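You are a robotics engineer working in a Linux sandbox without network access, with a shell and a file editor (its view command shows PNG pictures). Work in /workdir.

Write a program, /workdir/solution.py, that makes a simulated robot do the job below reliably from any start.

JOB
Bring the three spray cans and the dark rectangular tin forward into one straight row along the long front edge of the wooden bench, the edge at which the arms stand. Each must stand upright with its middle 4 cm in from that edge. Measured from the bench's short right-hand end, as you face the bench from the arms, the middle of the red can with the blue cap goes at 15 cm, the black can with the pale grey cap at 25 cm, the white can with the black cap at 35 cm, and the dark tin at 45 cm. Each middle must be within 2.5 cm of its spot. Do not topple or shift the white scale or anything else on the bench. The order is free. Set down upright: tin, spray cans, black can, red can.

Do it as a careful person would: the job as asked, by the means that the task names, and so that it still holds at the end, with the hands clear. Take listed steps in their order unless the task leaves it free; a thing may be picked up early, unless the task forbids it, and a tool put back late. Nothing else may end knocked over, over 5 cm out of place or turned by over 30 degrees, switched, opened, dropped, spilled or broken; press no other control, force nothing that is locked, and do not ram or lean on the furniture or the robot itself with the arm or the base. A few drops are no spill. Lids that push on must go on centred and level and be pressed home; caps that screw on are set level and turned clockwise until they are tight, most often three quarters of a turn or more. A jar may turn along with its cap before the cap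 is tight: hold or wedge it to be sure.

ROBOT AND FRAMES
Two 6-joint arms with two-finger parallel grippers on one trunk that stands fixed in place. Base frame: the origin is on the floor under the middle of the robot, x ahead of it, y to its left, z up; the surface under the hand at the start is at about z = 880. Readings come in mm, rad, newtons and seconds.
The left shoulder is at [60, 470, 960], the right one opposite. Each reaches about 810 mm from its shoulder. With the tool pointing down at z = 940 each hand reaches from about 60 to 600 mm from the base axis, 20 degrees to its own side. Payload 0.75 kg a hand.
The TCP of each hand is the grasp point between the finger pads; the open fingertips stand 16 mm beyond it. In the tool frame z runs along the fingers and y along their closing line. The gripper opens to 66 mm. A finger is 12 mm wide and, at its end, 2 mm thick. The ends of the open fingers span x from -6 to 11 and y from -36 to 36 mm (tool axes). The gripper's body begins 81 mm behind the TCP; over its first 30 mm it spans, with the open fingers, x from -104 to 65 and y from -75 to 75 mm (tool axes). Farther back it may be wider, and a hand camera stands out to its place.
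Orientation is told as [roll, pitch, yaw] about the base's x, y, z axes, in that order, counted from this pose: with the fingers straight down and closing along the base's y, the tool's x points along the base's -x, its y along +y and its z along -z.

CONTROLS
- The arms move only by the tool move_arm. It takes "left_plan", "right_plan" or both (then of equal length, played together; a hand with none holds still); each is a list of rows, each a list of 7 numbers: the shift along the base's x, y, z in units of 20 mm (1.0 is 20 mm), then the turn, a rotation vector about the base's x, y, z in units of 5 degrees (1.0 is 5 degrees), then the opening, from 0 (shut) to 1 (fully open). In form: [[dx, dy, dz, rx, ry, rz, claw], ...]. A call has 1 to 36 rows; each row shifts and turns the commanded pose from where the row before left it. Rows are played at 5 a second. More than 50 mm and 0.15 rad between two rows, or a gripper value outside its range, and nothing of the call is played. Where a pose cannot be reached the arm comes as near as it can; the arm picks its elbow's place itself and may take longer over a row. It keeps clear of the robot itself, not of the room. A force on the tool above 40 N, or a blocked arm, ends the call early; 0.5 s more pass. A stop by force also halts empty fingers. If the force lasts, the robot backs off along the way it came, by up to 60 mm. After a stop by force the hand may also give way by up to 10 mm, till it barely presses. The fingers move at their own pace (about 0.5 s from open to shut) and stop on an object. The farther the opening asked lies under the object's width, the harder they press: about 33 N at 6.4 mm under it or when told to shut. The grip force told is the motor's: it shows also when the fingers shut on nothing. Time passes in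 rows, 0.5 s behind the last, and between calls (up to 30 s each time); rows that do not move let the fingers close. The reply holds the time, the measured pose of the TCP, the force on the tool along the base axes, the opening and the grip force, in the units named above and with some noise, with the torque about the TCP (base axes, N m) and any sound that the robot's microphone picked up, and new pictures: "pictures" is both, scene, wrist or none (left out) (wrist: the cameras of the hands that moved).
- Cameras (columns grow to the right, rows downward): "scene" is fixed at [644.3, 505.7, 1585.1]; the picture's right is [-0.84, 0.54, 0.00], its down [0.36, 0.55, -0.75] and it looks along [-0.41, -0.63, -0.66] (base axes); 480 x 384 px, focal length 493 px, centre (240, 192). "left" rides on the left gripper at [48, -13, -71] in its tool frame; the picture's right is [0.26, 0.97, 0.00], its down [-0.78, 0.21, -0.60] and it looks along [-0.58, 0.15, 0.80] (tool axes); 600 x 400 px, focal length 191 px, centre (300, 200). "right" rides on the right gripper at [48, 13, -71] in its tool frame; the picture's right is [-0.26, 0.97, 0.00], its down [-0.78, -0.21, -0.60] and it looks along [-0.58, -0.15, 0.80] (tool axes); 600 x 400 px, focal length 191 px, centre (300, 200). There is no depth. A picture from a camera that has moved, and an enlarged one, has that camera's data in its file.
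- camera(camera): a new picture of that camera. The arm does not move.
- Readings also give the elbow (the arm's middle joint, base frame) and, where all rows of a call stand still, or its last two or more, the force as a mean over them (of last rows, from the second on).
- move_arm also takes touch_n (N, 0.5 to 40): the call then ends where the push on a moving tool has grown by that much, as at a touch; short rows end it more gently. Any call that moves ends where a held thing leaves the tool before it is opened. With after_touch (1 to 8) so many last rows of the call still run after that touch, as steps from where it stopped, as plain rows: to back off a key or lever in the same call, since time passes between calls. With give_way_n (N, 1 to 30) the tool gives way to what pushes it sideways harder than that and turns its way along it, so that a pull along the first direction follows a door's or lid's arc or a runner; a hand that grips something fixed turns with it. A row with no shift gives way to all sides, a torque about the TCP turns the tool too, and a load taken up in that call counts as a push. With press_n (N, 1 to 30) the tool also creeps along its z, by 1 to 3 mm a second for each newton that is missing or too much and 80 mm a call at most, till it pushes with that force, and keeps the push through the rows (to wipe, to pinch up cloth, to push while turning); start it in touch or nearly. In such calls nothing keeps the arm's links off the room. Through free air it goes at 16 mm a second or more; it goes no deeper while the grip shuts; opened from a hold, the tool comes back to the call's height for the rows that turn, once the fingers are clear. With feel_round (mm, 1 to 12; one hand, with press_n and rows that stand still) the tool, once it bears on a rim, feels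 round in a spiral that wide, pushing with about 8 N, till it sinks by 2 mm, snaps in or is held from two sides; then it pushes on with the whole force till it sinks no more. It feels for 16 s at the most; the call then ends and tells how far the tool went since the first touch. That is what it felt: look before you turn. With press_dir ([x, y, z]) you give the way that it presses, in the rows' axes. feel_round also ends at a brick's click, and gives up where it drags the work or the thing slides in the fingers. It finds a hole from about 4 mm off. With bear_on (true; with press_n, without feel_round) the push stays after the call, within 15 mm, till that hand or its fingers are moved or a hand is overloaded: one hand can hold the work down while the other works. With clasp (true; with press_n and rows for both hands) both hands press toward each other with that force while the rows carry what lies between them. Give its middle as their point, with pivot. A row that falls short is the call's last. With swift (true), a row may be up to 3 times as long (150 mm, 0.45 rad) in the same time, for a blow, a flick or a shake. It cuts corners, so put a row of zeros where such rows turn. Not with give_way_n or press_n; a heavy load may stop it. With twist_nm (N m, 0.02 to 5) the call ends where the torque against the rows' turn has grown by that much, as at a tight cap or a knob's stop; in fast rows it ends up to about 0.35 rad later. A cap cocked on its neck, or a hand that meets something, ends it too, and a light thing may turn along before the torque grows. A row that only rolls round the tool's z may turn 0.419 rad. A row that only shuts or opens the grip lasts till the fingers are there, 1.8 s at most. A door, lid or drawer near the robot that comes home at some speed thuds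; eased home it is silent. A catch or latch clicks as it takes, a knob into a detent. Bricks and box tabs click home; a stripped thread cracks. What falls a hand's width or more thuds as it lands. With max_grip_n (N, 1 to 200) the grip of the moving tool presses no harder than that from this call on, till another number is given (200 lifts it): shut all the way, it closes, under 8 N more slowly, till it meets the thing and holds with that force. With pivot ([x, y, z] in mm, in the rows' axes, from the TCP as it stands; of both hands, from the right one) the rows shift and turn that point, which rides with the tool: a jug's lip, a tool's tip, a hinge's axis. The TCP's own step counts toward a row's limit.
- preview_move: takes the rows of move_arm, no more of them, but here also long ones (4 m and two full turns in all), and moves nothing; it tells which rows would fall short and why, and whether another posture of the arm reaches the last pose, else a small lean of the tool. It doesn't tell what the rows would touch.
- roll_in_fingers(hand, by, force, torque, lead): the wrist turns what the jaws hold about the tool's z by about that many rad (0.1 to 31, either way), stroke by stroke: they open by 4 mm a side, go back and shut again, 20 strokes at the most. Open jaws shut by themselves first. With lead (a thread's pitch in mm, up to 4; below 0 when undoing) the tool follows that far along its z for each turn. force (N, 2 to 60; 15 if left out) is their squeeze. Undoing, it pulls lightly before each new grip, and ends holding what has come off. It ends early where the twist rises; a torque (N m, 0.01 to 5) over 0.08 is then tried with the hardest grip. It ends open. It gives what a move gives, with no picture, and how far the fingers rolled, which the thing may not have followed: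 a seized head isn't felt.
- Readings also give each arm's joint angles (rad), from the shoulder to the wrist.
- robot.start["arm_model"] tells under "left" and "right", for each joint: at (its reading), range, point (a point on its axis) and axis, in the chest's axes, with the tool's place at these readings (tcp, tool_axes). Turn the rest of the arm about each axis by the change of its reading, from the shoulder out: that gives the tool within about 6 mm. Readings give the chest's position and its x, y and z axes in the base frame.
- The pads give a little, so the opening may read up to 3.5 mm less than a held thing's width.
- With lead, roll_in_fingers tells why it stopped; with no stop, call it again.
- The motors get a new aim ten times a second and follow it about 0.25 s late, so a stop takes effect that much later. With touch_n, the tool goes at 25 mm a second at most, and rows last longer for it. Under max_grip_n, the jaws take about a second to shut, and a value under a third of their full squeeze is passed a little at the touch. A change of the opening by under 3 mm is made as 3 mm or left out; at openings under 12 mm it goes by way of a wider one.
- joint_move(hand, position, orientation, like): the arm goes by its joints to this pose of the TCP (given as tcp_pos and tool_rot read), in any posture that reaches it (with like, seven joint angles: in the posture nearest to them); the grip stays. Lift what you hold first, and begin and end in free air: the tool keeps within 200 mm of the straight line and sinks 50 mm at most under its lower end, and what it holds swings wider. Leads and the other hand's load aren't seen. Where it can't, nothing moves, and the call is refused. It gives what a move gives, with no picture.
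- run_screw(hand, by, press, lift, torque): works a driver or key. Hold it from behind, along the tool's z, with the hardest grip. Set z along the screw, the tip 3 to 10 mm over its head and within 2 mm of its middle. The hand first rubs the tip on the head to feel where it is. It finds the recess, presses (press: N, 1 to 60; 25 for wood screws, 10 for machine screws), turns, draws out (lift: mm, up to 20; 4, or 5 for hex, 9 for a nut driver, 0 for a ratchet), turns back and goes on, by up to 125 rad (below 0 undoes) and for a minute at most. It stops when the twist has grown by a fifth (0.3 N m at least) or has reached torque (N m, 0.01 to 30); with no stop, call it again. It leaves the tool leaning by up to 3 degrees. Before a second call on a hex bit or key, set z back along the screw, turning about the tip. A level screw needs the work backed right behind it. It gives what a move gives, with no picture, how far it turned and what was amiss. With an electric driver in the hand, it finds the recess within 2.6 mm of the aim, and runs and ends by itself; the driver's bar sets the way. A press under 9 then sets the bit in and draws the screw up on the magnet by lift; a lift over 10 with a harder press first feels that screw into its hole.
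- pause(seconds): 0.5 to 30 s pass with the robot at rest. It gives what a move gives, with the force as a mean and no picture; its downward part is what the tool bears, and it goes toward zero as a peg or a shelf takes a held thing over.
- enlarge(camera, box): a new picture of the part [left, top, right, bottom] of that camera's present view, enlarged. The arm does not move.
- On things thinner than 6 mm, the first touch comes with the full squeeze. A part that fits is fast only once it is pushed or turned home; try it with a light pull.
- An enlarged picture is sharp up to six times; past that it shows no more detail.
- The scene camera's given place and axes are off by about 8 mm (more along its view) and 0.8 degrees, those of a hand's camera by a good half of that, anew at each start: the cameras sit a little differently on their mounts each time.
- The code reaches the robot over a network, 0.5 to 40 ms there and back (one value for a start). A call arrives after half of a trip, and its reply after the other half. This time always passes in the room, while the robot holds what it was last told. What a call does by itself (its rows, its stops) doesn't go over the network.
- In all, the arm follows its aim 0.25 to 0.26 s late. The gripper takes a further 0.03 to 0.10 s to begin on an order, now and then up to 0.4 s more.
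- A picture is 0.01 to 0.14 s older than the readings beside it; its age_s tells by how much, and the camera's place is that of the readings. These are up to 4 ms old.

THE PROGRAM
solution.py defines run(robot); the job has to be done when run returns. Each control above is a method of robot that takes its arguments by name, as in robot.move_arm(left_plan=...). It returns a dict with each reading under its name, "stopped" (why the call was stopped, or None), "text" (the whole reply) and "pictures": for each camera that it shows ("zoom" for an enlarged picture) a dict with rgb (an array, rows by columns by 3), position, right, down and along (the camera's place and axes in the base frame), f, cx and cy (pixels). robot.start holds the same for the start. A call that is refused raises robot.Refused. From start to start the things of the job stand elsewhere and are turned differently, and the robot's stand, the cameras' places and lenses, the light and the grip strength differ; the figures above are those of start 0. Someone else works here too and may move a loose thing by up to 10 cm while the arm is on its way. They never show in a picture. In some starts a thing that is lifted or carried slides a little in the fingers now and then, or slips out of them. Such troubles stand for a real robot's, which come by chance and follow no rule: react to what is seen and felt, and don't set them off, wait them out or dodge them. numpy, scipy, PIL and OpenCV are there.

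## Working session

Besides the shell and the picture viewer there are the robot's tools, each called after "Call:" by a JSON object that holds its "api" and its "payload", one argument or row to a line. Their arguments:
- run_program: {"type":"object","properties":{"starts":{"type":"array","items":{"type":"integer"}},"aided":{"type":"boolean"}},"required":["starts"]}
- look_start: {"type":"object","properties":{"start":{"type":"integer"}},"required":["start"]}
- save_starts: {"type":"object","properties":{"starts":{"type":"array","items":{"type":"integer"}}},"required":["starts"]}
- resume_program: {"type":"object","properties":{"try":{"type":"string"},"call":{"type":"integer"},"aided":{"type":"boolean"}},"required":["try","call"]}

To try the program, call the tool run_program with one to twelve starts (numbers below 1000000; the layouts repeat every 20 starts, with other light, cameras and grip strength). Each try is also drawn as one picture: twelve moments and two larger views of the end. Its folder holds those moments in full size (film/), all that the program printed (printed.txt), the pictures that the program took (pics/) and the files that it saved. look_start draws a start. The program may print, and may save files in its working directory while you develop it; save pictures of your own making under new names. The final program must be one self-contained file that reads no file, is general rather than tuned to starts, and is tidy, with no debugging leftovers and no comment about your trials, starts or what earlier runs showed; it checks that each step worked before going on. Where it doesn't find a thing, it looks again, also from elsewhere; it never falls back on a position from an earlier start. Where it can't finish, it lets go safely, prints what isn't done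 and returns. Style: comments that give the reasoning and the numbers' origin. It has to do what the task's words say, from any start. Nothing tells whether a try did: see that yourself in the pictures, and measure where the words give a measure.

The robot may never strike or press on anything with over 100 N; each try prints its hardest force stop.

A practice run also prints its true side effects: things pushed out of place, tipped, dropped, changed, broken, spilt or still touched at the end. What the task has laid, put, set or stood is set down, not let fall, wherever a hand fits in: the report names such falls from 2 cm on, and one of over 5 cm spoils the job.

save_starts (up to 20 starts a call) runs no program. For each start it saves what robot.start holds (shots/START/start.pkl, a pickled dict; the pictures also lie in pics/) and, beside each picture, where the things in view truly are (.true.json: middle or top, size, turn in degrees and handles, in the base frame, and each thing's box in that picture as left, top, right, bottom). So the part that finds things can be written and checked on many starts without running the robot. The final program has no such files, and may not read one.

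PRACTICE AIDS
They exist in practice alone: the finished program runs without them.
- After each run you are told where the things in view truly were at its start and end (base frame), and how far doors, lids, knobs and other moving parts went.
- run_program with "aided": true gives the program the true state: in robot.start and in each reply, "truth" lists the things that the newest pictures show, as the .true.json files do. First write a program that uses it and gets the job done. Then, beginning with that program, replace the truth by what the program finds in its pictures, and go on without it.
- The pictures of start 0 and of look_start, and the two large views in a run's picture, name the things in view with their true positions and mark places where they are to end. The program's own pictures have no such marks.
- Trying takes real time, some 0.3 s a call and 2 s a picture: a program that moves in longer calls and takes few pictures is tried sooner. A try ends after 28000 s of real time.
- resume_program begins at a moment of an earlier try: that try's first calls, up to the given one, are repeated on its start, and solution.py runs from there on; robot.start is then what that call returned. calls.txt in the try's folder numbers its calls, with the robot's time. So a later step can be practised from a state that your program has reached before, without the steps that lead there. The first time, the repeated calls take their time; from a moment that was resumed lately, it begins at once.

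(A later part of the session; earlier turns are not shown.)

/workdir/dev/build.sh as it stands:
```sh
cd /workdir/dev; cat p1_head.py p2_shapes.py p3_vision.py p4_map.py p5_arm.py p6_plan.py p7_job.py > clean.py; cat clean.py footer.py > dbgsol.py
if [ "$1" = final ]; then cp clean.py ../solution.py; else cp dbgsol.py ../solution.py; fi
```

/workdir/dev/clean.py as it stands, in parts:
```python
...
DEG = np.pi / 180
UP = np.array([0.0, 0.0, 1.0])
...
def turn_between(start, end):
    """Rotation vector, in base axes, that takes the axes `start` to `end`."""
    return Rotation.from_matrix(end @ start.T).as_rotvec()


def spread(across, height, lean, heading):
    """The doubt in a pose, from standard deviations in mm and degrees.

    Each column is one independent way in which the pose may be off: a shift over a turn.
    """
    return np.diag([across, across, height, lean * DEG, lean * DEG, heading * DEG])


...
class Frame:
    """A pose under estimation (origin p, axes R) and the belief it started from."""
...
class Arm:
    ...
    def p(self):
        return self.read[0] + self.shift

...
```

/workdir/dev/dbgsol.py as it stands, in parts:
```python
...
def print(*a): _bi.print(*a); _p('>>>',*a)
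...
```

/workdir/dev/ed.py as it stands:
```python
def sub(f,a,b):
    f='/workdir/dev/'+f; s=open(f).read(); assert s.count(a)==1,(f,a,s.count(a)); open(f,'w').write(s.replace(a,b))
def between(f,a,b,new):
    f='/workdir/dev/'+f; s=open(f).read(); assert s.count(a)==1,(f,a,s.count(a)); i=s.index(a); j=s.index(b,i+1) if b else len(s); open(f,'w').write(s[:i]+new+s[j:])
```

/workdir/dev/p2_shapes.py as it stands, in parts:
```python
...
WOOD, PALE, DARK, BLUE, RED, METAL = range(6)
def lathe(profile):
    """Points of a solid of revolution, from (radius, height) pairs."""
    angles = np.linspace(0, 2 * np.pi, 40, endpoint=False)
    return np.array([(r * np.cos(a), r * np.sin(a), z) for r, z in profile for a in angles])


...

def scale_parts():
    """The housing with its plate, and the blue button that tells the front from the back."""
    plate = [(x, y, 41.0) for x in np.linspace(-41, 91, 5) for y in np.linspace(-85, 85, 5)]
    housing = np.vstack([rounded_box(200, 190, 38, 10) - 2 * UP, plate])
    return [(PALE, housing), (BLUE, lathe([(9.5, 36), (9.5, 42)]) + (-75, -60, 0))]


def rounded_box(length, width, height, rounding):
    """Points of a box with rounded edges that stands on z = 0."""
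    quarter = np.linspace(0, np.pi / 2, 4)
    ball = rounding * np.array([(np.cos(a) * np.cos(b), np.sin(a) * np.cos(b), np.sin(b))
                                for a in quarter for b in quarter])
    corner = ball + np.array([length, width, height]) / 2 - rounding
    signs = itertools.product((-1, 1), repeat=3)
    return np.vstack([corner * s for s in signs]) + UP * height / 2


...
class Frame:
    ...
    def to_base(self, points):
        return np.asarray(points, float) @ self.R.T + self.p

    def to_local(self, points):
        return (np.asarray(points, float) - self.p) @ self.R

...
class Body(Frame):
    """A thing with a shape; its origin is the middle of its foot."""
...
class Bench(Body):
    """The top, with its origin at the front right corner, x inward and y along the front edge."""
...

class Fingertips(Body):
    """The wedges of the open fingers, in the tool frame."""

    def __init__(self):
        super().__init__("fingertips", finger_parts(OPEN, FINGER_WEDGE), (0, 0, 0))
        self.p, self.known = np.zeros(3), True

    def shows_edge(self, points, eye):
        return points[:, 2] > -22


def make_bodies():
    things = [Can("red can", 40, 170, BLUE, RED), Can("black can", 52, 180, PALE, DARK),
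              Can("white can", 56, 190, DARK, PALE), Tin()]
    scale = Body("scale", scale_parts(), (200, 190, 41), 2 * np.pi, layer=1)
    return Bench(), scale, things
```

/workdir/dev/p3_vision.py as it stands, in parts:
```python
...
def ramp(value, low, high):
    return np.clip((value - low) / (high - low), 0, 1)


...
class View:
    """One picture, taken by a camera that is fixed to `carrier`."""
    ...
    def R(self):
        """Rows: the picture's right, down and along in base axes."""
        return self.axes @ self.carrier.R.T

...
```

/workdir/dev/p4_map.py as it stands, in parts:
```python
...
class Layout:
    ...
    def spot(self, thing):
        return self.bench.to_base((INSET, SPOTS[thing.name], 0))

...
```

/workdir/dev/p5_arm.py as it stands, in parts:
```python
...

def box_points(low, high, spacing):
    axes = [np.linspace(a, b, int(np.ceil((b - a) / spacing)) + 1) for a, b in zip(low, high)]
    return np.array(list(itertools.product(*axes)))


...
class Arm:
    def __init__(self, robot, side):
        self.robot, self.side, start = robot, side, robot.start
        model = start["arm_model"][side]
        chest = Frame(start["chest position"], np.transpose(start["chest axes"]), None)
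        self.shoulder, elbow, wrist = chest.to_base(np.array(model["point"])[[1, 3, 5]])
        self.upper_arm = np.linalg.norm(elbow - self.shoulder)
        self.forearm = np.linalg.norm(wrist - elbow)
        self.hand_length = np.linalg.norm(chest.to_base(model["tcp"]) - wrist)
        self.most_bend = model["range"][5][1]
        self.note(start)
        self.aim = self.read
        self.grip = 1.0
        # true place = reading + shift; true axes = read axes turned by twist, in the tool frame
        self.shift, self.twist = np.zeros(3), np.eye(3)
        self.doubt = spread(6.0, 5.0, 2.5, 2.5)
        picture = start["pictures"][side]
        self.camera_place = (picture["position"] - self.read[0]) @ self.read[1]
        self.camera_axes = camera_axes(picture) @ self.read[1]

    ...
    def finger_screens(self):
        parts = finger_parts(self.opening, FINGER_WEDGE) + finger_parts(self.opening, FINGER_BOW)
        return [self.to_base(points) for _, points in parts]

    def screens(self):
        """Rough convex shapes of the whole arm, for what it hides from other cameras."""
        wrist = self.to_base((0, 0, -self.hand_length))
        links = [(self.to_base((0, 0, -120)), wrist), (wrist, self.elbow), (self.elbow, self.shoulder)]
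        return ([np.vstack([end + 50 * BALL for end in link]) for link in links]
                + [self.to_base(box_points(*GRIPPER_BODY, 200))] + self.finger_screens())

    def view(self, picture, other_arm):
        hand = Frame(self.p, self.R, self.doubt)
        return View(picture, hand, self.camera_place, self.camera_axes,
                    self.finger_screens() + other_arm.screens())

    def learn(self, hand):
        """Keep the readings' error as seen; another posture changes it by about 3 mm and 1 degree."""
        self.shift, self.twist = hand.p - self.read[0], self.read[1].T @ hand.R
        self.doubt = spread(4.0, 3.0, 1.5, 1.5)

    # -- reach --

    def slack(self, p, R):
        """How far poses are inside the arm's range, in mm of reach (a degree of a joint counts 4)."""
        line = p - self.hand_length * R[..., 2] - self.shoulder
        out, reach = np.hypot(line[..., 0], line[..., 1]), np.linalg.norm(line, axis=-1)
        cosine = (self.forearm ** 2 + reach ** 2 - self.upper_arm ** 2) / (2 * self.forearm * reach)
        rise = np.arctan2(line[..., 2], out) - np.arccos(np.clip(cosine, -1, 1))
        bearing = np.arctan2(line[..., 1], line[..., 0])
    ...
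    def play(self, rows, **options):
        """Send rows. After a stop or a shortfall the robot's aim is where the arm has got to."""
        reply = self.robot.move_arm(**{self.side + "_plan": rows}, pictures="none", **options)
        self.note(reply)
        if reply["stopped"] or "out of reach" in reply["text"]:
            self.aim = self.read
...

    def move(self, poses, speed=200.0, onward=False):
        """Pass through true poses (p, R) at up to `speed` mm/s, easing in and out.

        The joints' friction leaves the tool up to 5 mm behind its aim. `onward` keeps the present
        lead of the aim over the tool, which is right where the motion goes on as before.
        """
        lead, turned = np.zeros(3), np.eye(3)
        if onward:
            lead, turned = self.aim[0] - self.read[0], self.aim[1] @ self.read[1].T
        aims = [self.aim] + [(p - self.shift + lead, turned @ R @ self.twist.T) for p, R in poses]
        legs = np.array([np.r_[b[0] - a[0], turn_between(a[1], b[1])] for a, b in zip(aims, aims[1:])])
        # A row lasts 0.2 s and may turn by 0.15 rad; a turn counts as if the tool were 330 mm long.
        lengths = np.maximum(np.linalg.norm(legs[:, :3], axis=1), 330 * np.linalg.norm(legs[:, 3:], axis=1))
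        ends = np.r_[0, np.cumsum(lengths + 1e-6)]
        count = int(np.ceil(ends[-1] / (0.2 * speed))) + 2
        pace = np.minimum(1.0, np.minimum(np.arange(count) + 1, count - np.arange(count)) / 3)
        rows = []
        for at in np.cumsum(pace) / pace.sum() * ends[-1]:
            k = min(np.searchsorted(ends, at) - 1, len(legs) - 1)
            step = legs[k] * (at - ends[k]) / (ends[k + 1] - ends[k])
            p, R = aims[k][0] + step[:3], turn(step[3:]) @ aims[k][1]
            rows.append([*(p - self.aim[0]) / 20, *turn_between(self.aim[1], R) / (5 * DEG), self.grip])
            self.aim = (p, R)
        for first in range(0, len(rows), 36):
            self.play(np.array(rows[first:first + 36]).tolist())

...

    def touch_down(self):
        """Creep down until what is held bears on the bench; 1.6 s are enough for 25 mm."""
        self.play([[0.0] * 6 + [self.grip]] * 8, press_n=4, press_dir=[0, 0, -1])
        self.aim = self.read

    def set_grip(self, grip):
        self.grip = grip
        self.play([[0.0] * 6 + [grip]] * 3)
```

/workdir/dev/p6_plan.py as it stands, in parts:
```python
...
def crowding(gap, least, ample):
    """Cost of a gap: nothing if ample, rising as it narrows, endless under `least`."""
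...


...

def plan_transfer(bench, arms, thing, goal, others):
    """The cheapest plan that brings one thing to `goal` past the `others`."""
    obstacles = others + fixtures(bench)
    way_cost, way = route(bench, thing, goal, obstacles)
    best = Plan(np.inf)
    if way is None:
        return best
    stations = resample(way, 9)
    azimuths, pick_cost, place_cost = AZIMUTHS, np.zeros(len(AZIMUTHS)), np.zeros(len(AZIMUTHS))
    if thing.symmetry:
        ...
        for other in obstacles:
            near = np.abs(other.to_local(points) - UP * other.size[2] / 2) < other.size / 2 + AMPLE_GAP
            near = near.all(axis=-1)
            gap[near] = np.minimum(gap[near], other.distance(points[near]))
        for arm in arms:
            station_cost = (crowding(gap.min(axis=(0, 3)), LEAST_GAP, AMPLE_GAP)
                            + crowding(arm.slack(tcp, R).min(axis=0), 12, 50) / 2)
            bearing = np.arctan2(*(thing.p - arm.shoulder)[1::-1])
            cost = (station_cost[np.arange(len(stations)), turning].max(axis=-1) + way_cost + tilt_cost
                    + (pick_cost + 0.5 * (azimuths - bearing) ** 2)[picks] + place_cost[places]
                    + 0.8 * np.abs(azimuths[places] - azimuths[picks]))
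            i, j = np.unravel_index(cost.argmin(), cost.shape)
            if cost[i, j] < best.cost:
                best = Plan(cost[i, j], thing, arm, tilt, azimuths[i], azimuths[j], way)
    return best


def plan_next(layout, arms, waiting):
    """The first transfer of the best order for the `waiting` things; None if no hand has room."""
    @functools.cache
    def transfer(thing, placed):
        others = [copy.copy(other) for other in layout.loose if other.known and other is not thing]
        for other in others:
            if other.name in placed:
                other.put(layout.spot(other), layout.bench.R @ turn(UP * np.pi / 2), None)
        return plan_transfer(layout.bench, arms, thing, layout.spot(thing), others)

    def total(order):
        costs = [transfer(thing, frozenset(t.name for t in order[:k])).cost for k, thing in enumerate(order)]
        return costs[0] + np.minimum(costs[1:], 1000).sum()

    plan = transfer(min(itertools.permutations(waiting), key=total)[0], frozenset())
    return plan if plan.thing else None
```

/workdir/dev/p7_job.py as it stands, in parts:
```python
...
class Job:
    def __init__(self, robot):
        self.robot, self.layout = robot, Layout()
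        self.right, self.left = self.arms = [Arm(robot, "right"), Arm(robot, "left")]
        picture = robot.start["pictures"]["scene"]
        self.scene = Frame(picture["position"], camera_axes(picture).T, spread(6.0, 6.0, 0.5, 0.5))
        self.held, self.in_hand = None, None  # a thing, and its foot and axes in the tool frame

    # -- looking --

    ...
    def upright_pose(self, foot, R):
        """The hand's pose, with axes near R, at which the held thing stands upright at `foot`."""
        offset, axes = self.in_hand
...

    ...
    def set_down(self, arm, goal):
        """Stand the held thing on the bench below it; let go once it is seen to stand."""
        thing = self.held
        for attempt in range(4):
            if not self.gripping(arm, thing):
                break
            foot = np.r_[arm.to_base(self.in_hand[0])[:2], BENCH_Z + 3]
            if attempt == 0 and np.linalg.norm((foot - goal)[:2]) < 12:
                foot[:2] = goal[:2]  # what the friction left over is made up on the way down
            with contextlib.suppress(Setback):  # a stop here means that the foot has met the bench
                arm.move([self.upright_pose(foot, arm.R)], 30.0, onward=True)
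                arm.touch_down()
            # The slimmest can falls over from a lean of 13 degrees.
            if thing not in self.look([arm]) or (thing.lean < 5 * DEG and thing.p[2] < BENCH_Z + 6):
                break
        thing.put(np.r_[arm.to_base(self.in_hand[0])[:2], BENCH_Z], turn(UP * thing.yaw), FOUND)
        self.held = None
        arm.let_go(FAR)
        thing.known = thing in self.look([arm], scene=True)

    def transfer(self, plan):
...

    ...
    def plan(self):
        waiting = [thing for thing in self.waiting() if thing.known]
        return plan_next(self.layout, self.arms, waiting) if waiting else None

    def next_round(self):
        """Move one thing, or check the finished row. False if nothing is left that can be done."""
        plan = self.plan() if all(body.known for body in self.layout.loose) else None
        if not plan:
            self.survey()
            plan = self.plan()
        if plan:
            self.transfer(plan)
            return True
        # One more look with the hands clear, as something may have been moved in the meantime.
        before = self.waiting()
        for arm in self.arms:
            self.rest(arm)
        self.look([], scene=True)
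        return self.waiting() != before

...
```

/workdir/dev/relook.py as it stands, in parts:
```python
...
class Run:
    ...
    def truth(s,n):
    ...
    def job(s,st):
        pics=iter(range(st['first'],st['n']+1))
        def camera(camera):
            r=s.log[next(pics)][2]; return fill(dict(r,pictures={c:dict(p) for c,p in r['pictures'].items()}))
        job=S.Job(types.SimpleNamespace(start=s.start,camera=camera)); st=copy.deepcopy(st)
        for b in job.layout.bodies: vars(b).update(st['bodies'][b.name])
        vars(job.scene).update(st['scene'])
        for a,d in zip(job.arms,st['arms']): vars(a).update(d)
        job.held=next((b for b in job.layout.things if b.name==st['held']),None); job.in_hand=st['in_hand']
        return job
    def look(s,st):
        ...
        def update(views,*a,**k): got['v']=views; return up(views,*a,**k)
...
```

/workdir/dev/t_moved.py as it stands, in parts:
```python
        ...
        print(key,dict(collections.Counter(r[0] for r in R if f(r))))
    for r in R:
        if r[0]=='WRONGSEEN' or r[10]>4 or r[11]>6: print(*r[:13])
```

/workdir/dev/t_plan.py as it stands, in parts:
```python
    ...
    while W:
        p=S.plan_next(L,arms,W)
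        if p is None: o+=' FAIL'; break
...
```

```bash
cd /workdir/dev; cat > /tmp/e.py <<'E'
import sys; sys.path.insert(0,'/workdir/dev')
from ed import *
f='p6_plan.py'
sub(f,'def plan_transfer(bench, arms, thing, goal, others):\n    """The cheapest plan that brings one thing to `goal` past the `others`."""','def plan_transfer(bench, arms, thing, goal, others, tried):\n    """The cheapest plan that brings one thing to `goal` past the `others`, given the plans `tried`."""')
sub(f,'''            cost = (station_cost[np.arange(len(stations)), turning].max(axis=-1) + way_cost + tilt_cost
                    + (pick_cost + 0.5 * (azimuths - bearing) ** 2)[picks] + place_cost[places]
                    + 0.8 * np.abs(azimuths[places] - azimuths[picks]))
''','''            # One failure may be chance; after more with a like grip, another grip is worth some crowding.
            failures = sum(np.abs(azimuths - plan.pick) < 20 * DEG for plan in tried
                           if (plan.thing, plan.arm, plan.tilt) == (thing, arm, tilt))
            grip_cost = pick_cost + 0.5 * (azimuths - bearing) ** 2 + 2.0 * np.maximum(failures - 1, 0)
            cost = (station_cost[np.arange(len(stations)), turning].max(axis=-1) + way_cost + tilt_cost
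                    + grip_cost[picks] + place_cost[places] + 0.8 * np.abs(azimuths[places] - azimuths[picks]))
''')
sub(f,'def plan_next(layout, arms, waiting):','def plan_next(layout, arms, waiting, tried):')
sub(f,'layout.spot(thing), others)','layout.spot(thing), others, tried)')
f='p7_job.py'
sub(f,'plan_next(self.layout, self.arms, waiting)','plan_next(self.layout, self.arms, waiting, self.tried)')
sub(f,'''        if plan:
            self.transfer(plan)''','''        if plan:
            self.tried.append(plan)
            self.transfer(plan)''')
sub(f,'''foot and axes in the tool frame
''','''foot and axes in the tool frame
        self.tried = []  # the plans begun so far
''')
sub('t_plan2.py','S.plan_next(L,arms,W)','S.plan_next(L,arms,W,[])')
sub('t_plan.py','S.plan_next(L,arms,W)','S.plan_next(L,arms,W,[])')
E
python3 /tmp/e.py; sh build.sh; cd ..; for r in 21 199; do awk '/PLAN tin/{c=1;print;next} /PLAN/{c=0} c' runs/011_start$r/dbg.txt | sed -e 's/red.*tin/tin/' | cut -c1-170 | tail -16; done
```

```text
   #61 t75.1 l n5 d[-27,-19,0] at[357,224,998] F[16,-6,-1] w49.6  
 LOOK#62 1v b0.00 tin 0.87[-3,1,0]L1/1z24/24 sca 0.79[0,1,1] [-1,-1,-1,0,0,0] 0.3s
   #63 t77.2 l n6 d[-23,-28,-4] at[334,196,993] F[14,-8,-2] w49.6  
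 LOOK#65 2v b0.64 tin 0.79[-2,1,0]L1/1z19/20 sca 0.83[0,0,1] [0,0,0,0,0,0] 0.4s
   #66 t79.4 l n6 d[-11,-34,1] at[318,166,998] F[-8,8,-6] w49.6  
 LOOK#67 1v b0.00 tin 0.76[-2,0,-1]L1/1z24/24 sca 0.62[0,1,1] [1,0,0,0,0,0] 0.3s
   #68 t81.5 l n6 d[-10,-38,-4] at[308,128,996] F[-9,12,-6] w49.6  
 LOOK#70 2v b0.66 tin 0.74[-3,5,0]L1/1z21/22 sca 0.67[0,0,1] [0,5,-1,0,0,0] 0.5s
   #71 t83.8 l n6 d[-16,-38,-1] at[293,90,994] F[-8,12,-4] w49.6  
 LOOK#72 1v b0.00 tin 0.80[-1,5,1]z21/20 sca 0.49[0,0,1] [1,0,1,0,0,0] 0.3s
   #73 t85.9 l n6 d[-2,0,-18] at[294,88,982] F[2,-2,4] w49.6  
   #74 t88.0 l n8 d[0,0,0] at[294,86,974] F[2,-3,7] w49.6 {'press_n': 4, 'press_dir': [0, 0, -1]} 
 LOOK#75 1v b0.00 tin 0.75[-1,4,1]L2/1z1/0 sca 0.28[0,0,1] [0,-1,0,0,0,0] 0.3s
   #76 t90.1 l n3 d[0,0,0] at[294,86,974] F[0,1,-2] w65.7  
   #77 t92.7 l n10 d[-5,45,89] at[288,130,1045] F[1,-1,-9] w65.7  
 LOOK#79 2v b0.77 tin 0.89[-1,4,0] sca 0.68[0,0,1] [2,0,0,0,0,1] 0.4s
   #26 t36.3 l n6 d[-19,-33,-4] at[343,238,987] F[10,-4,-3] w49.7  
 LOOK#28 2v b0.80 tin 0.87[1,1,0]L1/1z21/22 sca 0.82[3,1,1] [0,0,0,0,0,0] 0.5s
   #29 t38.5 l n6 d[-15,-36,-1] at[326,204,988] F[-6,6,-7] w49.7  
 LOOK#30 1v b0.43 tin 0.85[1,1,0]z22/22 sca 0.61[3,1,1] [-1,0,0,0,0,0] 0.3s
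   #31 t40.5 l n6 d[-5,-38,-2] at[320,166,989] F[-10,10,-5] w49.7  
 LOOK#33 2v b0.81 tin 0.86[1,1,0]z23/24 sca 0.83[3,1,1] [0,0,0,0,0,0] 0.5s
   #34 t42.8 l n6 d[-12,-35,-3] at[309,131,987] F[-9,12,-6] w49.7  
 LOOK#35 1v b0.00 tin 0.85[0,6,0]z20/20 sca 0.52[3,1,1] [-1,6,-1,0,0,0] 0.3s
   #36 t44.8 l n6 d[-18,-40,0] at[291,94,985] F[-8,13,-6] w49.7  
 LOOK#38 2v b0.81 tin 0.79[1,4,1]L1/1z20/20 sca 0.82[3,1,1] [1,-2,1,0,1,0] 0.5s
   #39 t46.8 l n5 d[-1,-1,-17] at[292,88,973] F[2,0,4] w49.7  
   #40 t48.9 l n8 d[0,0,0] at[292,86,967] F[0,2,1] w49.7 {'press_n': 4, 'press_dir': [0, 0, -1]} 
 LOOK#41 1v b0.00 tin 0.79[1,2,1]L1/1 sca 0.30[3,1,1] [1,0,0,0,0,0] 0.3s
   #42 t50.6 l n3 d[0,0,0] at[292,86,966] F[0,2,2] w65.8  
   #43 t53.1 l n10 d[-1,44,90] at[293,128,1040] F[1,-2,-7] w65.8  
 LOOK#45 2v b0.81 tin 0.88[2,2,1] sca 0.82[3,1,1] [-1,0,1,-1,0,-1] 0.4s
```

```bash
cd /workdir/dev; cat > t_low.py <<'E'
from relook import *
import os
D=[]
for f in sorted(glob.glob('/workdir/runs/*/states.pkl')):
    name=os.path.basename(os.path.dirname(f))
    if '220' in name: continue
    run=Run(name); log=run.log
    for i,(n,k,r) in enumerate(log):
        if 'press_n' in k:
            side='left' if 'left_plan' in k else 'right'
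            st=[s for s in run.states if s['n']<i][-1]; a=next(x for x in st['after']['arms'] if x['side']==side)
            aim=a['aim'][0].copy(); read=a['read'][0]
            for j in range(st['n']+1,i-1):
                aim+=np.array(log[j][1][side+'_plan'])[:,:3].sum(0)*20; read=np.array(log[j][2][side+'_tcp_pos'])
            d=np.array(log[i-1][1][side+'_plan'])[:,:3].sum(0)*20
            D.append((side=='left',*(aim-read),*d,*(np.array(log[i-1][2][side+'_tcp_pos'])-read-d),*(np.array(r[side+'_tcp_pos'])-read-d)))
D=np.array(D); np.set_printoptions(precision=1,suppress=True,linewidth=150)
for s in (0,1):
    E=D[D[:,0]==s]; print('left' if s else 'right',len(E),'lead',E[:,1:4].mean(0),E[:,1:4].std(0),'drift1',E[:,7:10].mean(0),E[:,7:10].std(0),'drift2',E[:,10:13].mean(0),E[:,10:13].std(0))
x=D[:,1:3].ravel(); y=D[:,10:12].ravel(); k=x@y/(x@x); print(k,y.std(),(y-k*x).std(),np.abs(y).max(),np.abs(y-k*x).max())
print(D[::6])
E
python3 t_low.py
```

```text
right 77 lead [-0.3  0.1  9.2] [1.5 2.2 4.1] drift1 [-1.2 -0.1  3.1] [1.2 1.5 2.6] drift2 [-0.3  0.3 -2.2] [1.5 2.  0.9]
left 29 lead [ 2.1 -5.2  2.5] [1.5 2.5 5. ] drift1 [ 1.2 -2.6  4.5] [1.8 1.5 2. ] drift2 [ 1.6 -3.7 -2.2] [1.3 1.8 2. ]
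0.7476769569185445 2.2993301692154526 0.9216718255026579 7.094005500583151 2.7747676384185165
[[  0.   -1.9  -1.3   3.6   1.9   0.5 -18.6  -3.3  -2.4   5.   -1.6  -1.2  -2.5]
 [  0.    1.1   2.5  10.   -0.5  -1.5 -16.3   1.4   3.1  -1.8   1.3   2.9  -1.8]
 [  1.    1.7  -7.    1.8  -0.9   0.4 -16.2   2.1  -2.8   5.6   2.5  -3.6  -3. ]
 [  0.    0.4   0.6  13.2   1.   -1.  -17.2  -1.    2.7  -0.7   0.1   3.1  -1. ]
 [  0.    0.5   1.6   5.7  -0.7  -0.3 -13.7  -1.1   1.2   4.1  -0.1   1.9  -4.1]
 [  0.   -0.3  -2.   10.2   0.2   0.1 -18.   -1.5  -1.5   3.1  -1.   -2.3  -2. ]
 [  0.    0.8  -0.3   5.6   0.4  -0.2 -16.5  -1.   -0.1   5.2   1.1   0.3  -2.2]
 [  0.   -0.7  -1.5   9.3  -0.4   1.1 -18.7  -1.3  -2.1   4.7   0.5  -2.2  -1.6]
 [  1.    3.1  -2.8   7.8   1.    4.9   3.7   1.8  -2.    5.7   2.2  -1.    5.6]
 [  0.    0.7   3.    6.3   0.1  -0.7 -16.2  -0.9   1.5   2.6   1.1   1.7  -1.6]
 [  0.   -2.   -4.3  14.3   1.4   0.5 -16.6  -2.4  -0.4   3.7  -2.3  -1.   -2.8]
 [  0.    1.5  -0.8   7.6   1.4  -0.6 -25.2  -1.1   0.5   4.7   2.    0.5  -2.1]
 [  0.   -1.5  -0.1   4.1  -0.3  -1.  -17.9  -1.9  -0.5   1.1  -1.   -0.6  -2.9]
 [  0.    0.9   1.8   5.4  -0.6   0.2 -17.8   0.3   1.2   1.3   0.8   2.   -2.2]
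 [  0.    0.9   3.1  10.5  -2.9   2.5 -19.1  -0.1   1.6   1.6   2.    3.3  -0.2]
 [  0.   -1.8  -1.1   9.7   1.1  -0.9 -19.3  -2.7  -0.6   5.7  -1.6  -0.4  -2.1]
 [  0.    1.8   2.4  11.3  -1.7   0.8 -14.7   1.9   1.3   6.7   1.5   3.5  -3.4]
 [  1.    2.3  -5.5   1.2  -0.4  -0.6 -18.    2.7  -3.6   5.3   2.7  -4.4  -1.9]]
```

```bash
cd /workdir/dev; cat > /tmp/e.py <<'E'
import sys; sys.path.insert(0,'/workdir/dev')
from ed import *
between('p5_arm.py','    def touch_down(self):','    def set_grip(','''    def touch_down(self, p, R):
        """Sink to a pose, then creep on until what is held bears on the bench (25 mm at most)."""
        # Sinking frees the joints, and they make up about three quarters of their sideways lag.
        lag = (self.aim[0] - self.read[0]) * (1, 1, 0)
        self.move([(p - 0.75 * lag, R)], 30.0, onward=True)
        self.play([[0.0] * 6 + [self.grip]] * 8, press_n=4, press_dir=[0, 0, -1])
        self.aim = self.read

''')
sub('p7_job.py','''                arm.move([self.upright_pose(foot, arm.R)], 30.0, onward=True)
                arm.touch_down()
''','''                arm.touch_down(*self.upright_pose(foot, arm.R))
''')
E
python3 /tmp/e.py; sh build.sh; python3 relook.py 011_start199:33:0 011_start199:35 011_start21:70:0 011_start21:79:0
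```

```text
011_start199:33:0 {'red can': (True, True, [(1.0, 16, False), (0.88, 48, True)]), 'black can': (True, True, [(0.0, 0, False), (0.79, 66, True)]), 'white can': (True, True, [(0.98, 49, True), (0.93, 71, True)]), 'tin': (True, True, [(0.96, 105, True), (0.95, 21, False)]), 'scale': (True, True, [(0.73, 81, True), (0.95, 82, True)])}
011_start199:35 {'red can': (True, True, [(0.96, 28, True)]), 'black can': (True, False, [(0.0, 0, False)]), 'white can': (True, True, [(1.0, 41, True)]), 'tin': (True, True, [(0.94, 105, True)]), 'scale': (True, False, [(0.57, 77, False)])}
011_start21:70:0 {'red can': (True, True, [(1.0, 30, True), (0.84, 19, False)]), 'black can': (True, True, [(0.45, 11, False), (0.92, 39, True)]), 'white can': (True, True, [(0.95, 22, False), (0.84, 43, True)]), 'tin': (True, True, [(0.84, 97, True), (1.0, 9, False)]), 'scale': (True, True, [(0.61, 79, False), (0.81, 58, True)])}
011_start21:79:0 {'red can': (True, True, [(0.93, 55, True), (0.79, 24, False)]), 'black can': (True, True, [(0.78, 23, False), (0.92, 39, True)]), 'white can': (True, True, [(0.93, 58, True), (0.86, 43, True)]), 'tin': (True, True, [(1.0, 98, True), (1.0, 11, False)]), 'scale': (True, True, [(0.75, 127, True), (0.81, 58, True)])}
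```

View /workdir/pics/replay.png

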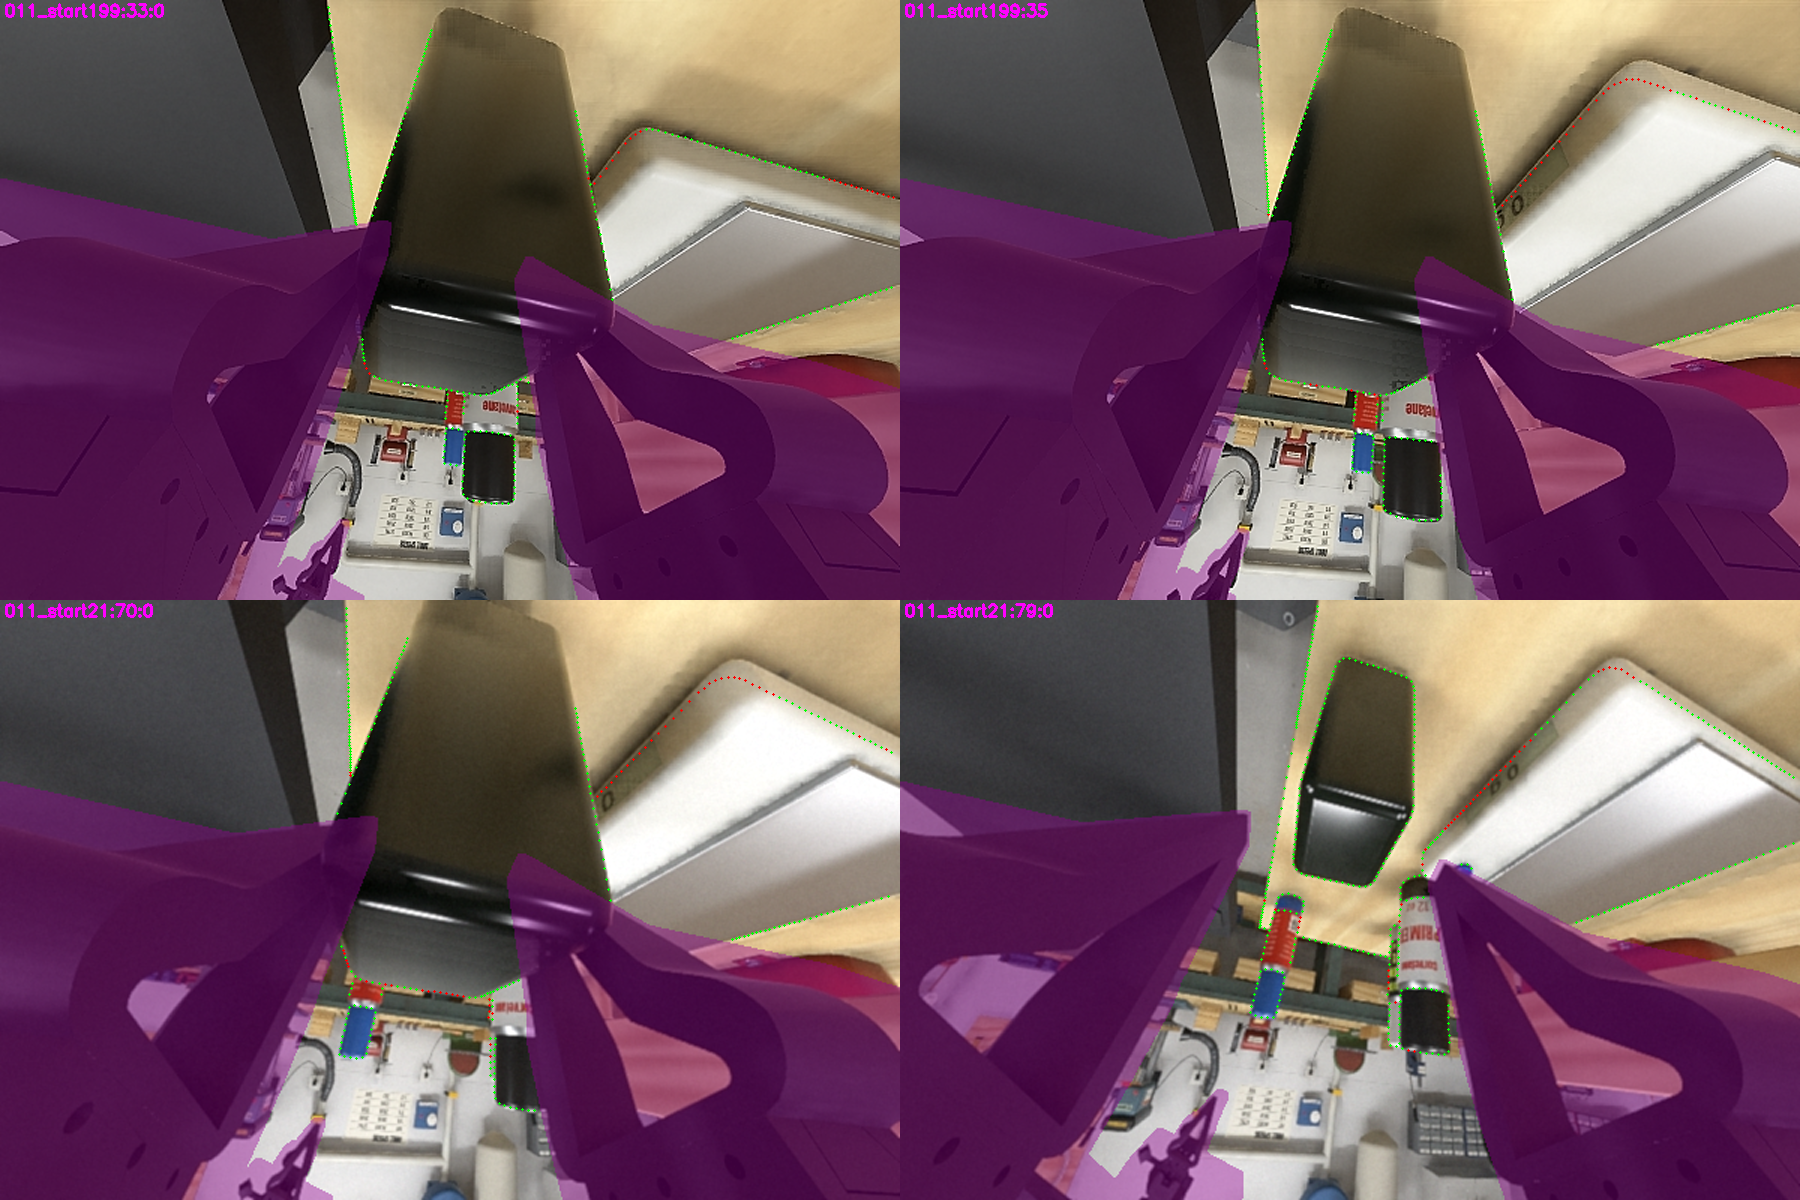

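```bash
cd /workdir/dev; cat > t_chain.py <<'E'
# chain the looks of each transfer with the present code; error of the held thing against the truth
from relook import *
import os
from multiprocessing import Pool
def one(name):
    run=Run(name); out=[]; sts=run.states; k=0
    T0=run.truth(5)
    if 'scale' not in T0: return out
    corner=np.array(T0['scale']['centre'][:2])-[250,430]
    while k<len(sts):
        if not sts[k]['held']: k+=1; continue
        a=k
        while k<len(sts) and sts[k]['held']: k+=1
        b=a-1
        while not sts[b]['with_scene']: b-=1
        prev=None; errs=[]; flags=''
        for j in range(b,k):
            st=copy.deepcopy(sts[j])
            if prev is not None:
                for body in prev.layout.bodies: st['bodies'][body.name].update({f:getattr(body,f) for f in ('p','R','p0','R0','doubt','known')})
                st['scene']={f:getattr(prev.scene,f) for f in ('p','R','p0','R0','doubt')}
                for d,arm in zip(st['arms'],prev.arms): d.update(shift=arm.shift,twist=arm.twist,doubt=arm.doubt)
                if j==a:
                    arm=next(x for x in prev.arms if x.side==st['sides'][0]); t=next(x for x in prev.layout.things if x.name==st['held'])
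                    st['in_hand']=((t.p-arm.p)@arm.R,arm.R.T@t.R)
                elif j>a: st['in_hand']=prev.in_hand
            prev,views,seen=run.look(st)
            if not all(x.known for x in prev.layout.bodies): flags+=f' LOST{st["n"]}'
            if prev.held:
                if prev.held not in seen: flags+=f' UNSEEN{st["n"]}'
                e=prev.held.middle-run.truth(st['n'])[st['held']]['centre']; e[:2]-=(prev.layout.bench.to_base((40,300,0))[:2]-corner-[40,300]); errs.append(e)
        out.append((name,sts[a]['n'],sts[a]['held'],np.array(errs),flags))
    return out
if __name__=='__main__':
    names=[os.path.basename(os.path.dirname(f)) for f in sorted(glob.glob('/workdir/runs/*/states.pkl')) if '011_start220' not in f]
    with Pool(2) as p: R=sum(p.map(one,names),[])
    np.set_printoptions(precision=1,suppress=True,linewidth=150)
    for t in S.SPOTS:
        E=np.array([r[3][-1] for r in R if r[2]==t]); A=np.vstack([r[3] for r in R if r[2]==t])
        print(t,len(E),'last mean',E.mean(0),'sd',E.std(0),'max',np.abs(E).max(0),'all max',np.abs(A).max(0))
    print([(r[0],r[2],r[4]) for r in R if r[4]])
E
export OMP_NUM_THREADS=1 OPENBLAS_NUM_THREADS=1; time python3 t_chain.py
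cat > /tmp/e.py <<'E'
import sys; sys.path.insert(0,'/workdir/dev')
from ed import *
f='p2_shapes.py'
between(f,'def scale_parts():','def rounded_box(','')
sub(f,'class Fingertips(Body):','''class Scale(Body):
    """The housing with its plate, and the blue button that tells the front from the back."""

    def __init__(self):
        plate = [(x, y, 41.0) for x in np.linspace(-41, 91, 5) for y in np.linspace(-85, 85, 5)]
        housing = np.vstack([rounded_box(200, 190, 38, 10) - 2 * UP, plate])
        button = lathe([(9.5, 36), (9.5, 42)]) + (-75, -60, 0)
        super().__init__("scale", [(PALE, housing), (BLUE, button)], (200, 190, 41), 2 * np.pi, layer=1)

    def shows_edge(self, points, eye):
        """Close up, the sides take on the wood's colour and seem to end 5 mm short of their foot."""
        return (self.to_local(points)[:, 2] > 22) | (np.linalg.norm(points - eye, axis=1) > 330)


class Fingertips(Body):''')
sub(f,'''    scale = Body("scale", scale_parts(), (200, 190, 41), 2 * np.pi, layer=1)
    return Bench(), scale, things''','''    return Bench(), Scale(), things''')
E
python3 /tmp/e.py; sh build.sh; time python3 t_chain.py
```

```text
red can 26 last mean [1.  0.5 0.4] sd [1.2 1.  0.8] max [4.2 2.5 3.2] all max [7.5 2.5 4.3]
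black can 26 last mean [ 0.9 -0.7  0.8] sd [0.8 1.2 0.8] max [3.2 3.1 2.9] all max [4.7 8.2 2.9]
white can 26 last mean [ 2.  -0.8  1. ] sd [2.8 2.1 1.3] max [13.1  4.7  2.7] all max [13.1  6.7  3.2]
tin 28 last mean [-0.3  2.2  0. ] sd [1.  2.6 1.3] max [ 2.8 11.1  4.6] all max [ 5.1 13.4  4.6]
[]
red can 26 last mean [1.  0.5 0.4] sd [1.2 1.  0.8] max [4.2 2.5 3.2] all max [7.5 2.5 4.3]
black can 26 last mean [ 1.  -0.8  0.7] sd [0.8 1.2 0.8] max [3.1 3.1 2.8] all max [4.5 5.1 2.8]
white can 26 last mean [ 2.1 -0.7  1.1] sd [2.9 1.9 1.2] max [11.1  4.3  2.7] all max [11.1  4.3  3. ]
tin 28 last mean [-0.6  1.2 -0.6] sd [1.2 1.8 1.1] max [3.5 6.1 3.8] all max [4.4 7.1 3.8]
[]
real	3m11.779s
user	6m6.807s
sys	0m5.126s

real	3m21.651s
user	6m27.016s
sys	0m4.282s
```

```bash
cd /workdir/dev; python3 - <<'E'
s=open('t_chain.py').read()
s=s.replace("    print([(r[0],r[2],r[4])","    for r in R:\n        if np.abs(r[3]).max()>5: print(r[0],r[1],r[2],r[3].round().astype(int).tolist())\n    print([(r[0],r[2],r[4])")
s=s.replace("if '011_start220' not in f]","if '011_start220' not in f and (len(sys.argv)<2 or any(a in f for a in sys.argv[1:]))]")
open('t_chain.py','w').write(s)
E
export OMP_NUM_THREADS=1 OPENBLAS_NUM_THREADS=1; python3 t_chain.py | tail -n +5
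```

```text
009_start3 91 white can [[0, -3, 0], [1, -2, 0], [0, -3, 0], [0, -2, 1], [8, -4, 2], [3, -3, 3]]
009_start9 137 white can [[-1, 0, 0], [-1, 1, 1], [0, -1, 0], [-1, -1, 0], [6, 0, -1], [0, 0, 0]]
010_start13 102 white can [[0, 0, 0], [0, 0, 0], [0, -1, 1], [0, 0, 2], [0, -1, 3], [5, 3, 0], [11, 0, -2]]
011_start174 126 red can [[-5, 1, -1], [-7, 0, 0], [0, 0, 0], [0, 0, 0], [1, -1, -1], [2, 0, 0]]
011_start199 65 white can [[-2, 0, 2], [-1, 0, 1], [-1, 0, 2], [-2, 0, 2], [5, -2, 1], [8, 0, 0]]
011_start242 33 tin [[-1, 3, 0], [-1, 4, 1], [-1, 3, 1], [-1, 3, 1], [-1, 4, 1], [-1, 5, 1], [-1, 3, 0]]
011_start43 103 white can [[1, -1, 0], [1, -1, 0], [0, -1, 1], [0, 0, 0], [6, -2, 0], [7, 0, -1]]
011_start68 134 black can [[2, -3, 0], [1, -4, 2], [0, -5, 2], [-1, -2, 2], [-1, -1, 2], [-1, -2, 3], [0, -1, 3]]
011_start91 26 tin [[0, 3, 0], [1, 4, 0], [0, 3, 0], [-1, 5, 1], [-1, 6, 0], [-1, 7, 0], [0, 6, -1]]
[]
```

```bash
cd /workdir; for r in 010_start13 011_start199; do awk '/PLAN white/{c=1;print;next} /PLAN/{c=0} c' runs/$r/dbg.txt | grep -v "^   #" | cut -c1-190 | tail -5; done
```

```text
 LOOK#109 1v b0.00 red 0.00[-4,-4,0] bla 0.66[-3,-3,0] whi 0.54[-3,-1,2]L0/1z23/21 tin 0.77[-3,-2,0] sca 0.56[-3,-3,1] [-1,1,0,0,0,0] 0.3s
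 LOOK#112 2v b0.75 red 0.00[-4,-4,0] bla 0.69[-3,-5,0] whi 0.72[-4,-3,2]L1/1z30/28 tin 0.85[-3,-1,0] sca 0.79[-3,-3,1] [0,-2,1,0,0,0] 0.5s
 LOOK#114 1v b0.00 red 0.00[-4,-4,0] bla 0.64[-4,-6,0] whi 0.67[0,1,0]L2/1z24/24 tin 0.69[1,-2,0] sca 0.12[-3,-3,1] [1,3,-3,0,-1,-2] 0.3s
 LOOK#118 1v b0.00 red 0.00[-4,-4,0] bla 0.58[-2,-4,0] whi 0.68[-4,-3,1]L1/1z2/1 tin 0.52[1,-2,0] sca 0.00[-3,-3,1] [-4,-4,2,0,1,2] 0.3s
 LOOK#122 2v b0.90 red 0.71[-4,-4,0] bla 0.71[-3,-5,0] whi 0.79[-4,-3,0] tin 0.68[-4,-4,0] sca 0.81[-3,-3,1] [3,-1,-1,0,1,0] 0.4s
 LOOK#70 2v b0.81 red 0.70[2,-4,0] bla 0.67[3,-1,0] whi 0.75[1,-1,2]L1/1z21/19 tin 0.75[1,1,0] sca 0.82[3,1,1] [-1,-1,1,0,0,0] 0.5s
 LOOK#72 1v b0.00 red 0.00[2,-4,0] bla 0.61[4,-1,0] whi 0.76[0,-1,2]L2/3z35/33 tin 0.75[2,1,0] sca 0.52[3,1,1] [0,1,0,0,0,0] 0.4s
 LOOK#75 2v b0.81 red 0.68[3,-4,0] bla 0.73[4,-1,0] whi 0.80[5,-2,0]L2/1z18/18 tin 0.73[2,2,0] sca 0.82[3,1,1] [3,-3,-2,1,-1,0] 0.5s
 LOOK#79 1v b0.00 red 0.00[3,-4,0] bla 0.43[6,-1,0] whi 0.71[9,-1,-1]L1/1 tin 0.21[2,2,0] sca 0.46[3,1,1] [3,-2,-2,1,0,0] 0.6s
 LOOK#83 2v b0.82 red 0.70[3,-4,0] bla 0.81[3,-2,0] whi 0.81[2,-2,0] tin 0.68[2,1,0] sca 0.82[3,1,1] [-4,3,2,-2,1,0] 0.4s
```

```bash
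cd /workdir/dev; python3 - <<'E'
s=open('t_chain.py').read()
s=s.replace("doubt=arm.doubt)","doubt=arm.doubt*float(os.environ.get('K',1)) if j>b+1 else arm.doubt)")
open('t_chain.py','w').write(s)
E
export OMP_NUM_THREADS=1 OPENBLAS_NUM_THREADS=1; K=0.5 python3 t_chain.py; K=0.3 python3 t_chain.py
```

```text
red can 26 last mean [1.  0.2 0.3] sd [0.9 1.  0.9] max [2.6 2.5 3.6] all max [6.2 2.5 4.7]
black can 26 last mean [ 0.7 -0.9  0.7] sd [0.8 1.2 0.7] max [2.6 3.4 2.7] all max [4.3 4.2 2.7]
white can 26 last mean [ 1.5 -0.4  1. ] sd [1.6 1.4 0.9] max [6.2 3.3 2.7] all max [6.2 3.8 2.9]
tin 28 last mean [-0.5  1.2 -0.5] sd [1.2 1.9 1. ] max [3.6 4.6 3.2] all max [3.6 5.2 3.4]
009_start4 28 tin [[-3, 3, -1], [-3, 2, -1], [-2, 3, -1], [-2, 4, -1], [-1, 4, -2], [-2, 5, -1], [-1, 3, -2]]
011_start174 126 red can [[-4, 1, -1], [-6, 0, 0], [-1, 1, -1], [0, 0, -1], [1, -1, -1], [2, 0, -1]]
011_start199 65 white can [[-1, 0, 1], [-1, 0, 1], [-1, 0, 2], [-1, 0, 2], [3, 0, 1], [6, 1, 1]]
011_start263 55 tin [[-1, 5, 0], [-1, 5, -1], [-1, 5, -1], [-1, 5, -3], [-2, 5, -1], [-2, 5, 0], [-2, 4, -1]]
011_start43 103 white can [[1, 0, 0], [0, 0, 0], [0, -1, 1], [0, 0, 1], [4, 0, 0], [6, 0, -2]]
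[]
red can 26 last mean [1.1 0.1 0.3] sd [0.9 1.  1.1] max [2.4 2.1 4. ] all max [3.6 2.4 5.1]
black can 26 last mean [ 0.8 -1.   0.6] sd [0.8 1.3 0.8] max [2.6 3.9 2.6] all max [4.3 4.8 2.6]
white can 26 last mean [ 1.6 -0.1  0.9] sd [1.3 1.5 0.8] max [5.3 3.2 2.7] all max [5.3 4.  2.7]
tin 28 last mean [-0.2  1.1 -0.2] sd [1.3 2.  1. ] max [3.7 4.6 3.3] all max [4.  6.  3.7]
009_start4 28 tin [[-3, 3, -1], [-3, 3, -1], [-2, 4, -1], [-2, 4, -1], [-1, 5, -2], [-2, 6, -1], [-1, 4, -2]]
011_start105 129 red can [[2, 0, 0], [2, 1, 0], [2, 0, 4], [1, -1, 5], [2, 0, 5], [2, 1, 4]]
011_start199 65 white can [[-1, 0, 1], [-1, 0, 1], [-1, 0, 2], [-1, 0, 2], [3, 1, 1], [5, 3, 2]]
011_start21 60 tin [[1, 4, 0], [1, 4, 1], [1, 4, 1], [1, 4, 0], [0, 4, 1], [1, 5, 1], [1, 5, 1]]
011_start263 55 tin [[-2, 5, 0], [-1, 5, -1], [-1, 5, -1], [-1, 5, -2], [-1, 5, -1], [-2, 5, 0], [-2, 4, -1]]
[]
```

```bash
cd /workdir/dev; cat > /tmp/e.py <<'E'
import sys; sys.path.insert(0,'/workdir/dev')
from ed import *
f='p5_arm.py'
sub(f,'''        self.doubt = spread(6.0, 5.0, 2.5, 2.5)
''','''        self.seen_at = None  # the readings at the last look
''')
between(f,'    def view(self, picture, other_arm):','    # -- reach --','''    def expected_error(self):
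        """The doubt in the hand's pose. At first the readings are 2 to 6 degrees and some mm off.

        Once that error is known, the joints' play changes it a little and another posture twice as much.
        """
        if self.seen_at is None:
            return spread(6.0, 5.0, 2.5, 2.5)
        return spread(2.0, 1.5, 0.75, 0.75) * (1 + ramp(leg_length(leg(self.seen_at, self.read)), 60, 180))

    def view(self, picture, other_arm):
        hand = Frame(self.p, self.R, self.expected_error())
        return View(picture, hand, self.camera_place, self.camera_axes,
                    self.finger_screens() + other_arm.screens())

    def learn(self, hand):
        """Keep the readings' error, given the true pose of the hand."""
        self.shift, self.twist = hand.p - self.read[0], self.read[1].T @ hand.R
        self.seen_at = self.read

''')
sub(f,'''def box_points(low, high, spacing):''','''def leg(start, end):
    """The shift and the turn from one pose (p, R) to another."""
    return np.r_[end[0] - start[0], turn_between(start[1], end[1])]


def leg_length(step):
    """A turn counts as if the tool were 330 mm long: a row's limit of 0.15 rad then equals its 50 mm."""
    return max(np.linalg.norm(step[:3]), 330 * np.linalg.norm(step[3:]))


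def box_points(low, high, spacing):''')
between(f,'        legs = np.array([np.r_[b[0]','        pace = ','''        legs = [leg(a, b) for a, b in zip(aims, aims[1:])]
        ends = np.r_[0, np.cumsum([leg_length(step) + 1e-6 for step in legs])]
        count = int(np.ceil(ends[-1] / (0.2 * speed))) + 2  # a row lasts 0.2 s
''')
sub('t_chain.py',"doubt=arm.doubt*float(os.environ.get('K',1)) if j>b+1 else arm.doubt)","seen_at=arm.seen_at)")
sub('relook.py',"        for a,d in zip(job.arms,st['arms']): vars(a).update(d)\n","""        for k,(a,d) in enumerate(zip(job.arms,st['arms'])):
            vars(a).update(d)
            if 'seen_at' not in d:
                P=[x for x in s.states if x['n']<st['n'] and a.side in x['sides']]; a.seen_at=P[-1]['arms'][k]['read'] if P else (a.read[0]+500,a.read[1])
""")
E
python3 /tmp/e.py; sh build.sh; export OMP_NUM_THREADS=1 OPENBLAS_NUM_THREADS=1; python3 t_chain.py;  python3 t_moved.py 25 | awk 'NR<=4 || ($1=="WRONGSEEN" && ($(NF-4)>8 || $(NF-3)>8))' | cut -c1-100 | grep -v "can 1 True\|tin 1 True"
```

```text
red can 26 last mean [1.1 0.2 0.3] sd [1.1 1.  0.9] max [4.3 2.3 3.6] all max [6.4 2.3 4.7]
black can 26 last mean [ 0.8 -0.8  0.7] sd [0.8 1.2 0.7] max [2.7 3.4 2.7] all max [4.3 4.2 2.7]
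white can 26 last mean [ 1.8 -0.6  1. ] sd [1.9 1.5 0.9] max [6.7 3.3 2.7] all max [6.7 3.7 2.9]
tin 28 last mean [-0.4  1.1 -0.5] sd [1.3 1.8 0.9] max [4.1 4.6 3.2] all max [4.1 5.1 3.5]
011_start174 58 white can [[-2, -2, 1], [-1, -3, 0], [-1, -3, 0], [0, -4, 1], [2, -4, 0], [7, -3, 0]]
011_start174 126 red can [[-5, 1, -1], [-6, 0, 0], [-1, 0, -1], [0, 0, -1], [1, -1, -1], [2, 0, -1]]
011_start199 65 white can [[-1, 0, 1], [-1, 0, 1], [-1, 0, 2], [-1, 0, 2], [3, 1, 1], [6, 2, 1]]
011_start263 55 tin [[-1, 5, 0], [0, 4, -1], [-1, 5, -1], [-1, 4, -3], [-2, 5, -1], [-2, 5, 0], [-2, 4, -1]]
011_start43 103 white can [[1, 0, 0], [0, -1, 0], [0, -1, 1], [0, 0, 1], [4, -1, 0], [6, 0, -2]]
[]
target, scene {'found': 67, 'WRONGSEEN': 3}
target, hand only {'found': 122, 'unnoticed': 7, 'lost': 6, 'WRONGSEEN': 5}
other, scene {'unnoticed': 30, 'found': 130, 'WRONGSEEN': 9, 'lost': 5}
other, hand only {'unnoticed': 118, 'found': 65, 'WRONGSEEN': 29, 'lost': 16}
WRONGSEEN 009_start3 108 white can 2 False 0 49 22 7 3 1 tin
WRONGSEEN 009_start9 18 white can 1 False 1 364 16 9 2 2 black can
WRONGSEEN 010_start12 27 black can 2 True 0 106 23 9 1 0 red can
WRONGSEEN 010_start14 135 tin 2 True 2 341 11 11 0 0 red can
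WRONGSEEN 010_start14 140 tin 2 True 2 288 15 14 1 0 black can
WRONGSEEN 010_start16 12 tin 1 False 0 19 19 11 8 0 scale
WRONGSEEN 010_start18 55 tin 1 False 0 5 9 10 2 0 scale
WRONGSEEN 011_start126 41 black can 2 True 1 421 16 12 0 1 white can
WRONGSEEN 011_start147 66 black can 2 True 0 121 16 17 0 0 white can
WRONGSEEN 011_start21 53 red can 1 False 2 459 18 17 0 0 tin
WRONGSEEN 011_start263 50 tin 1 False 0 3 10 12 1 0 scale
WRONGSEEN 011_start263 86 tin 1 False 3 234 21 16 0 1 black can
WRONGSEEN 011_start68 98 black can 2 True 0 60 19 19 1 1 red can
```

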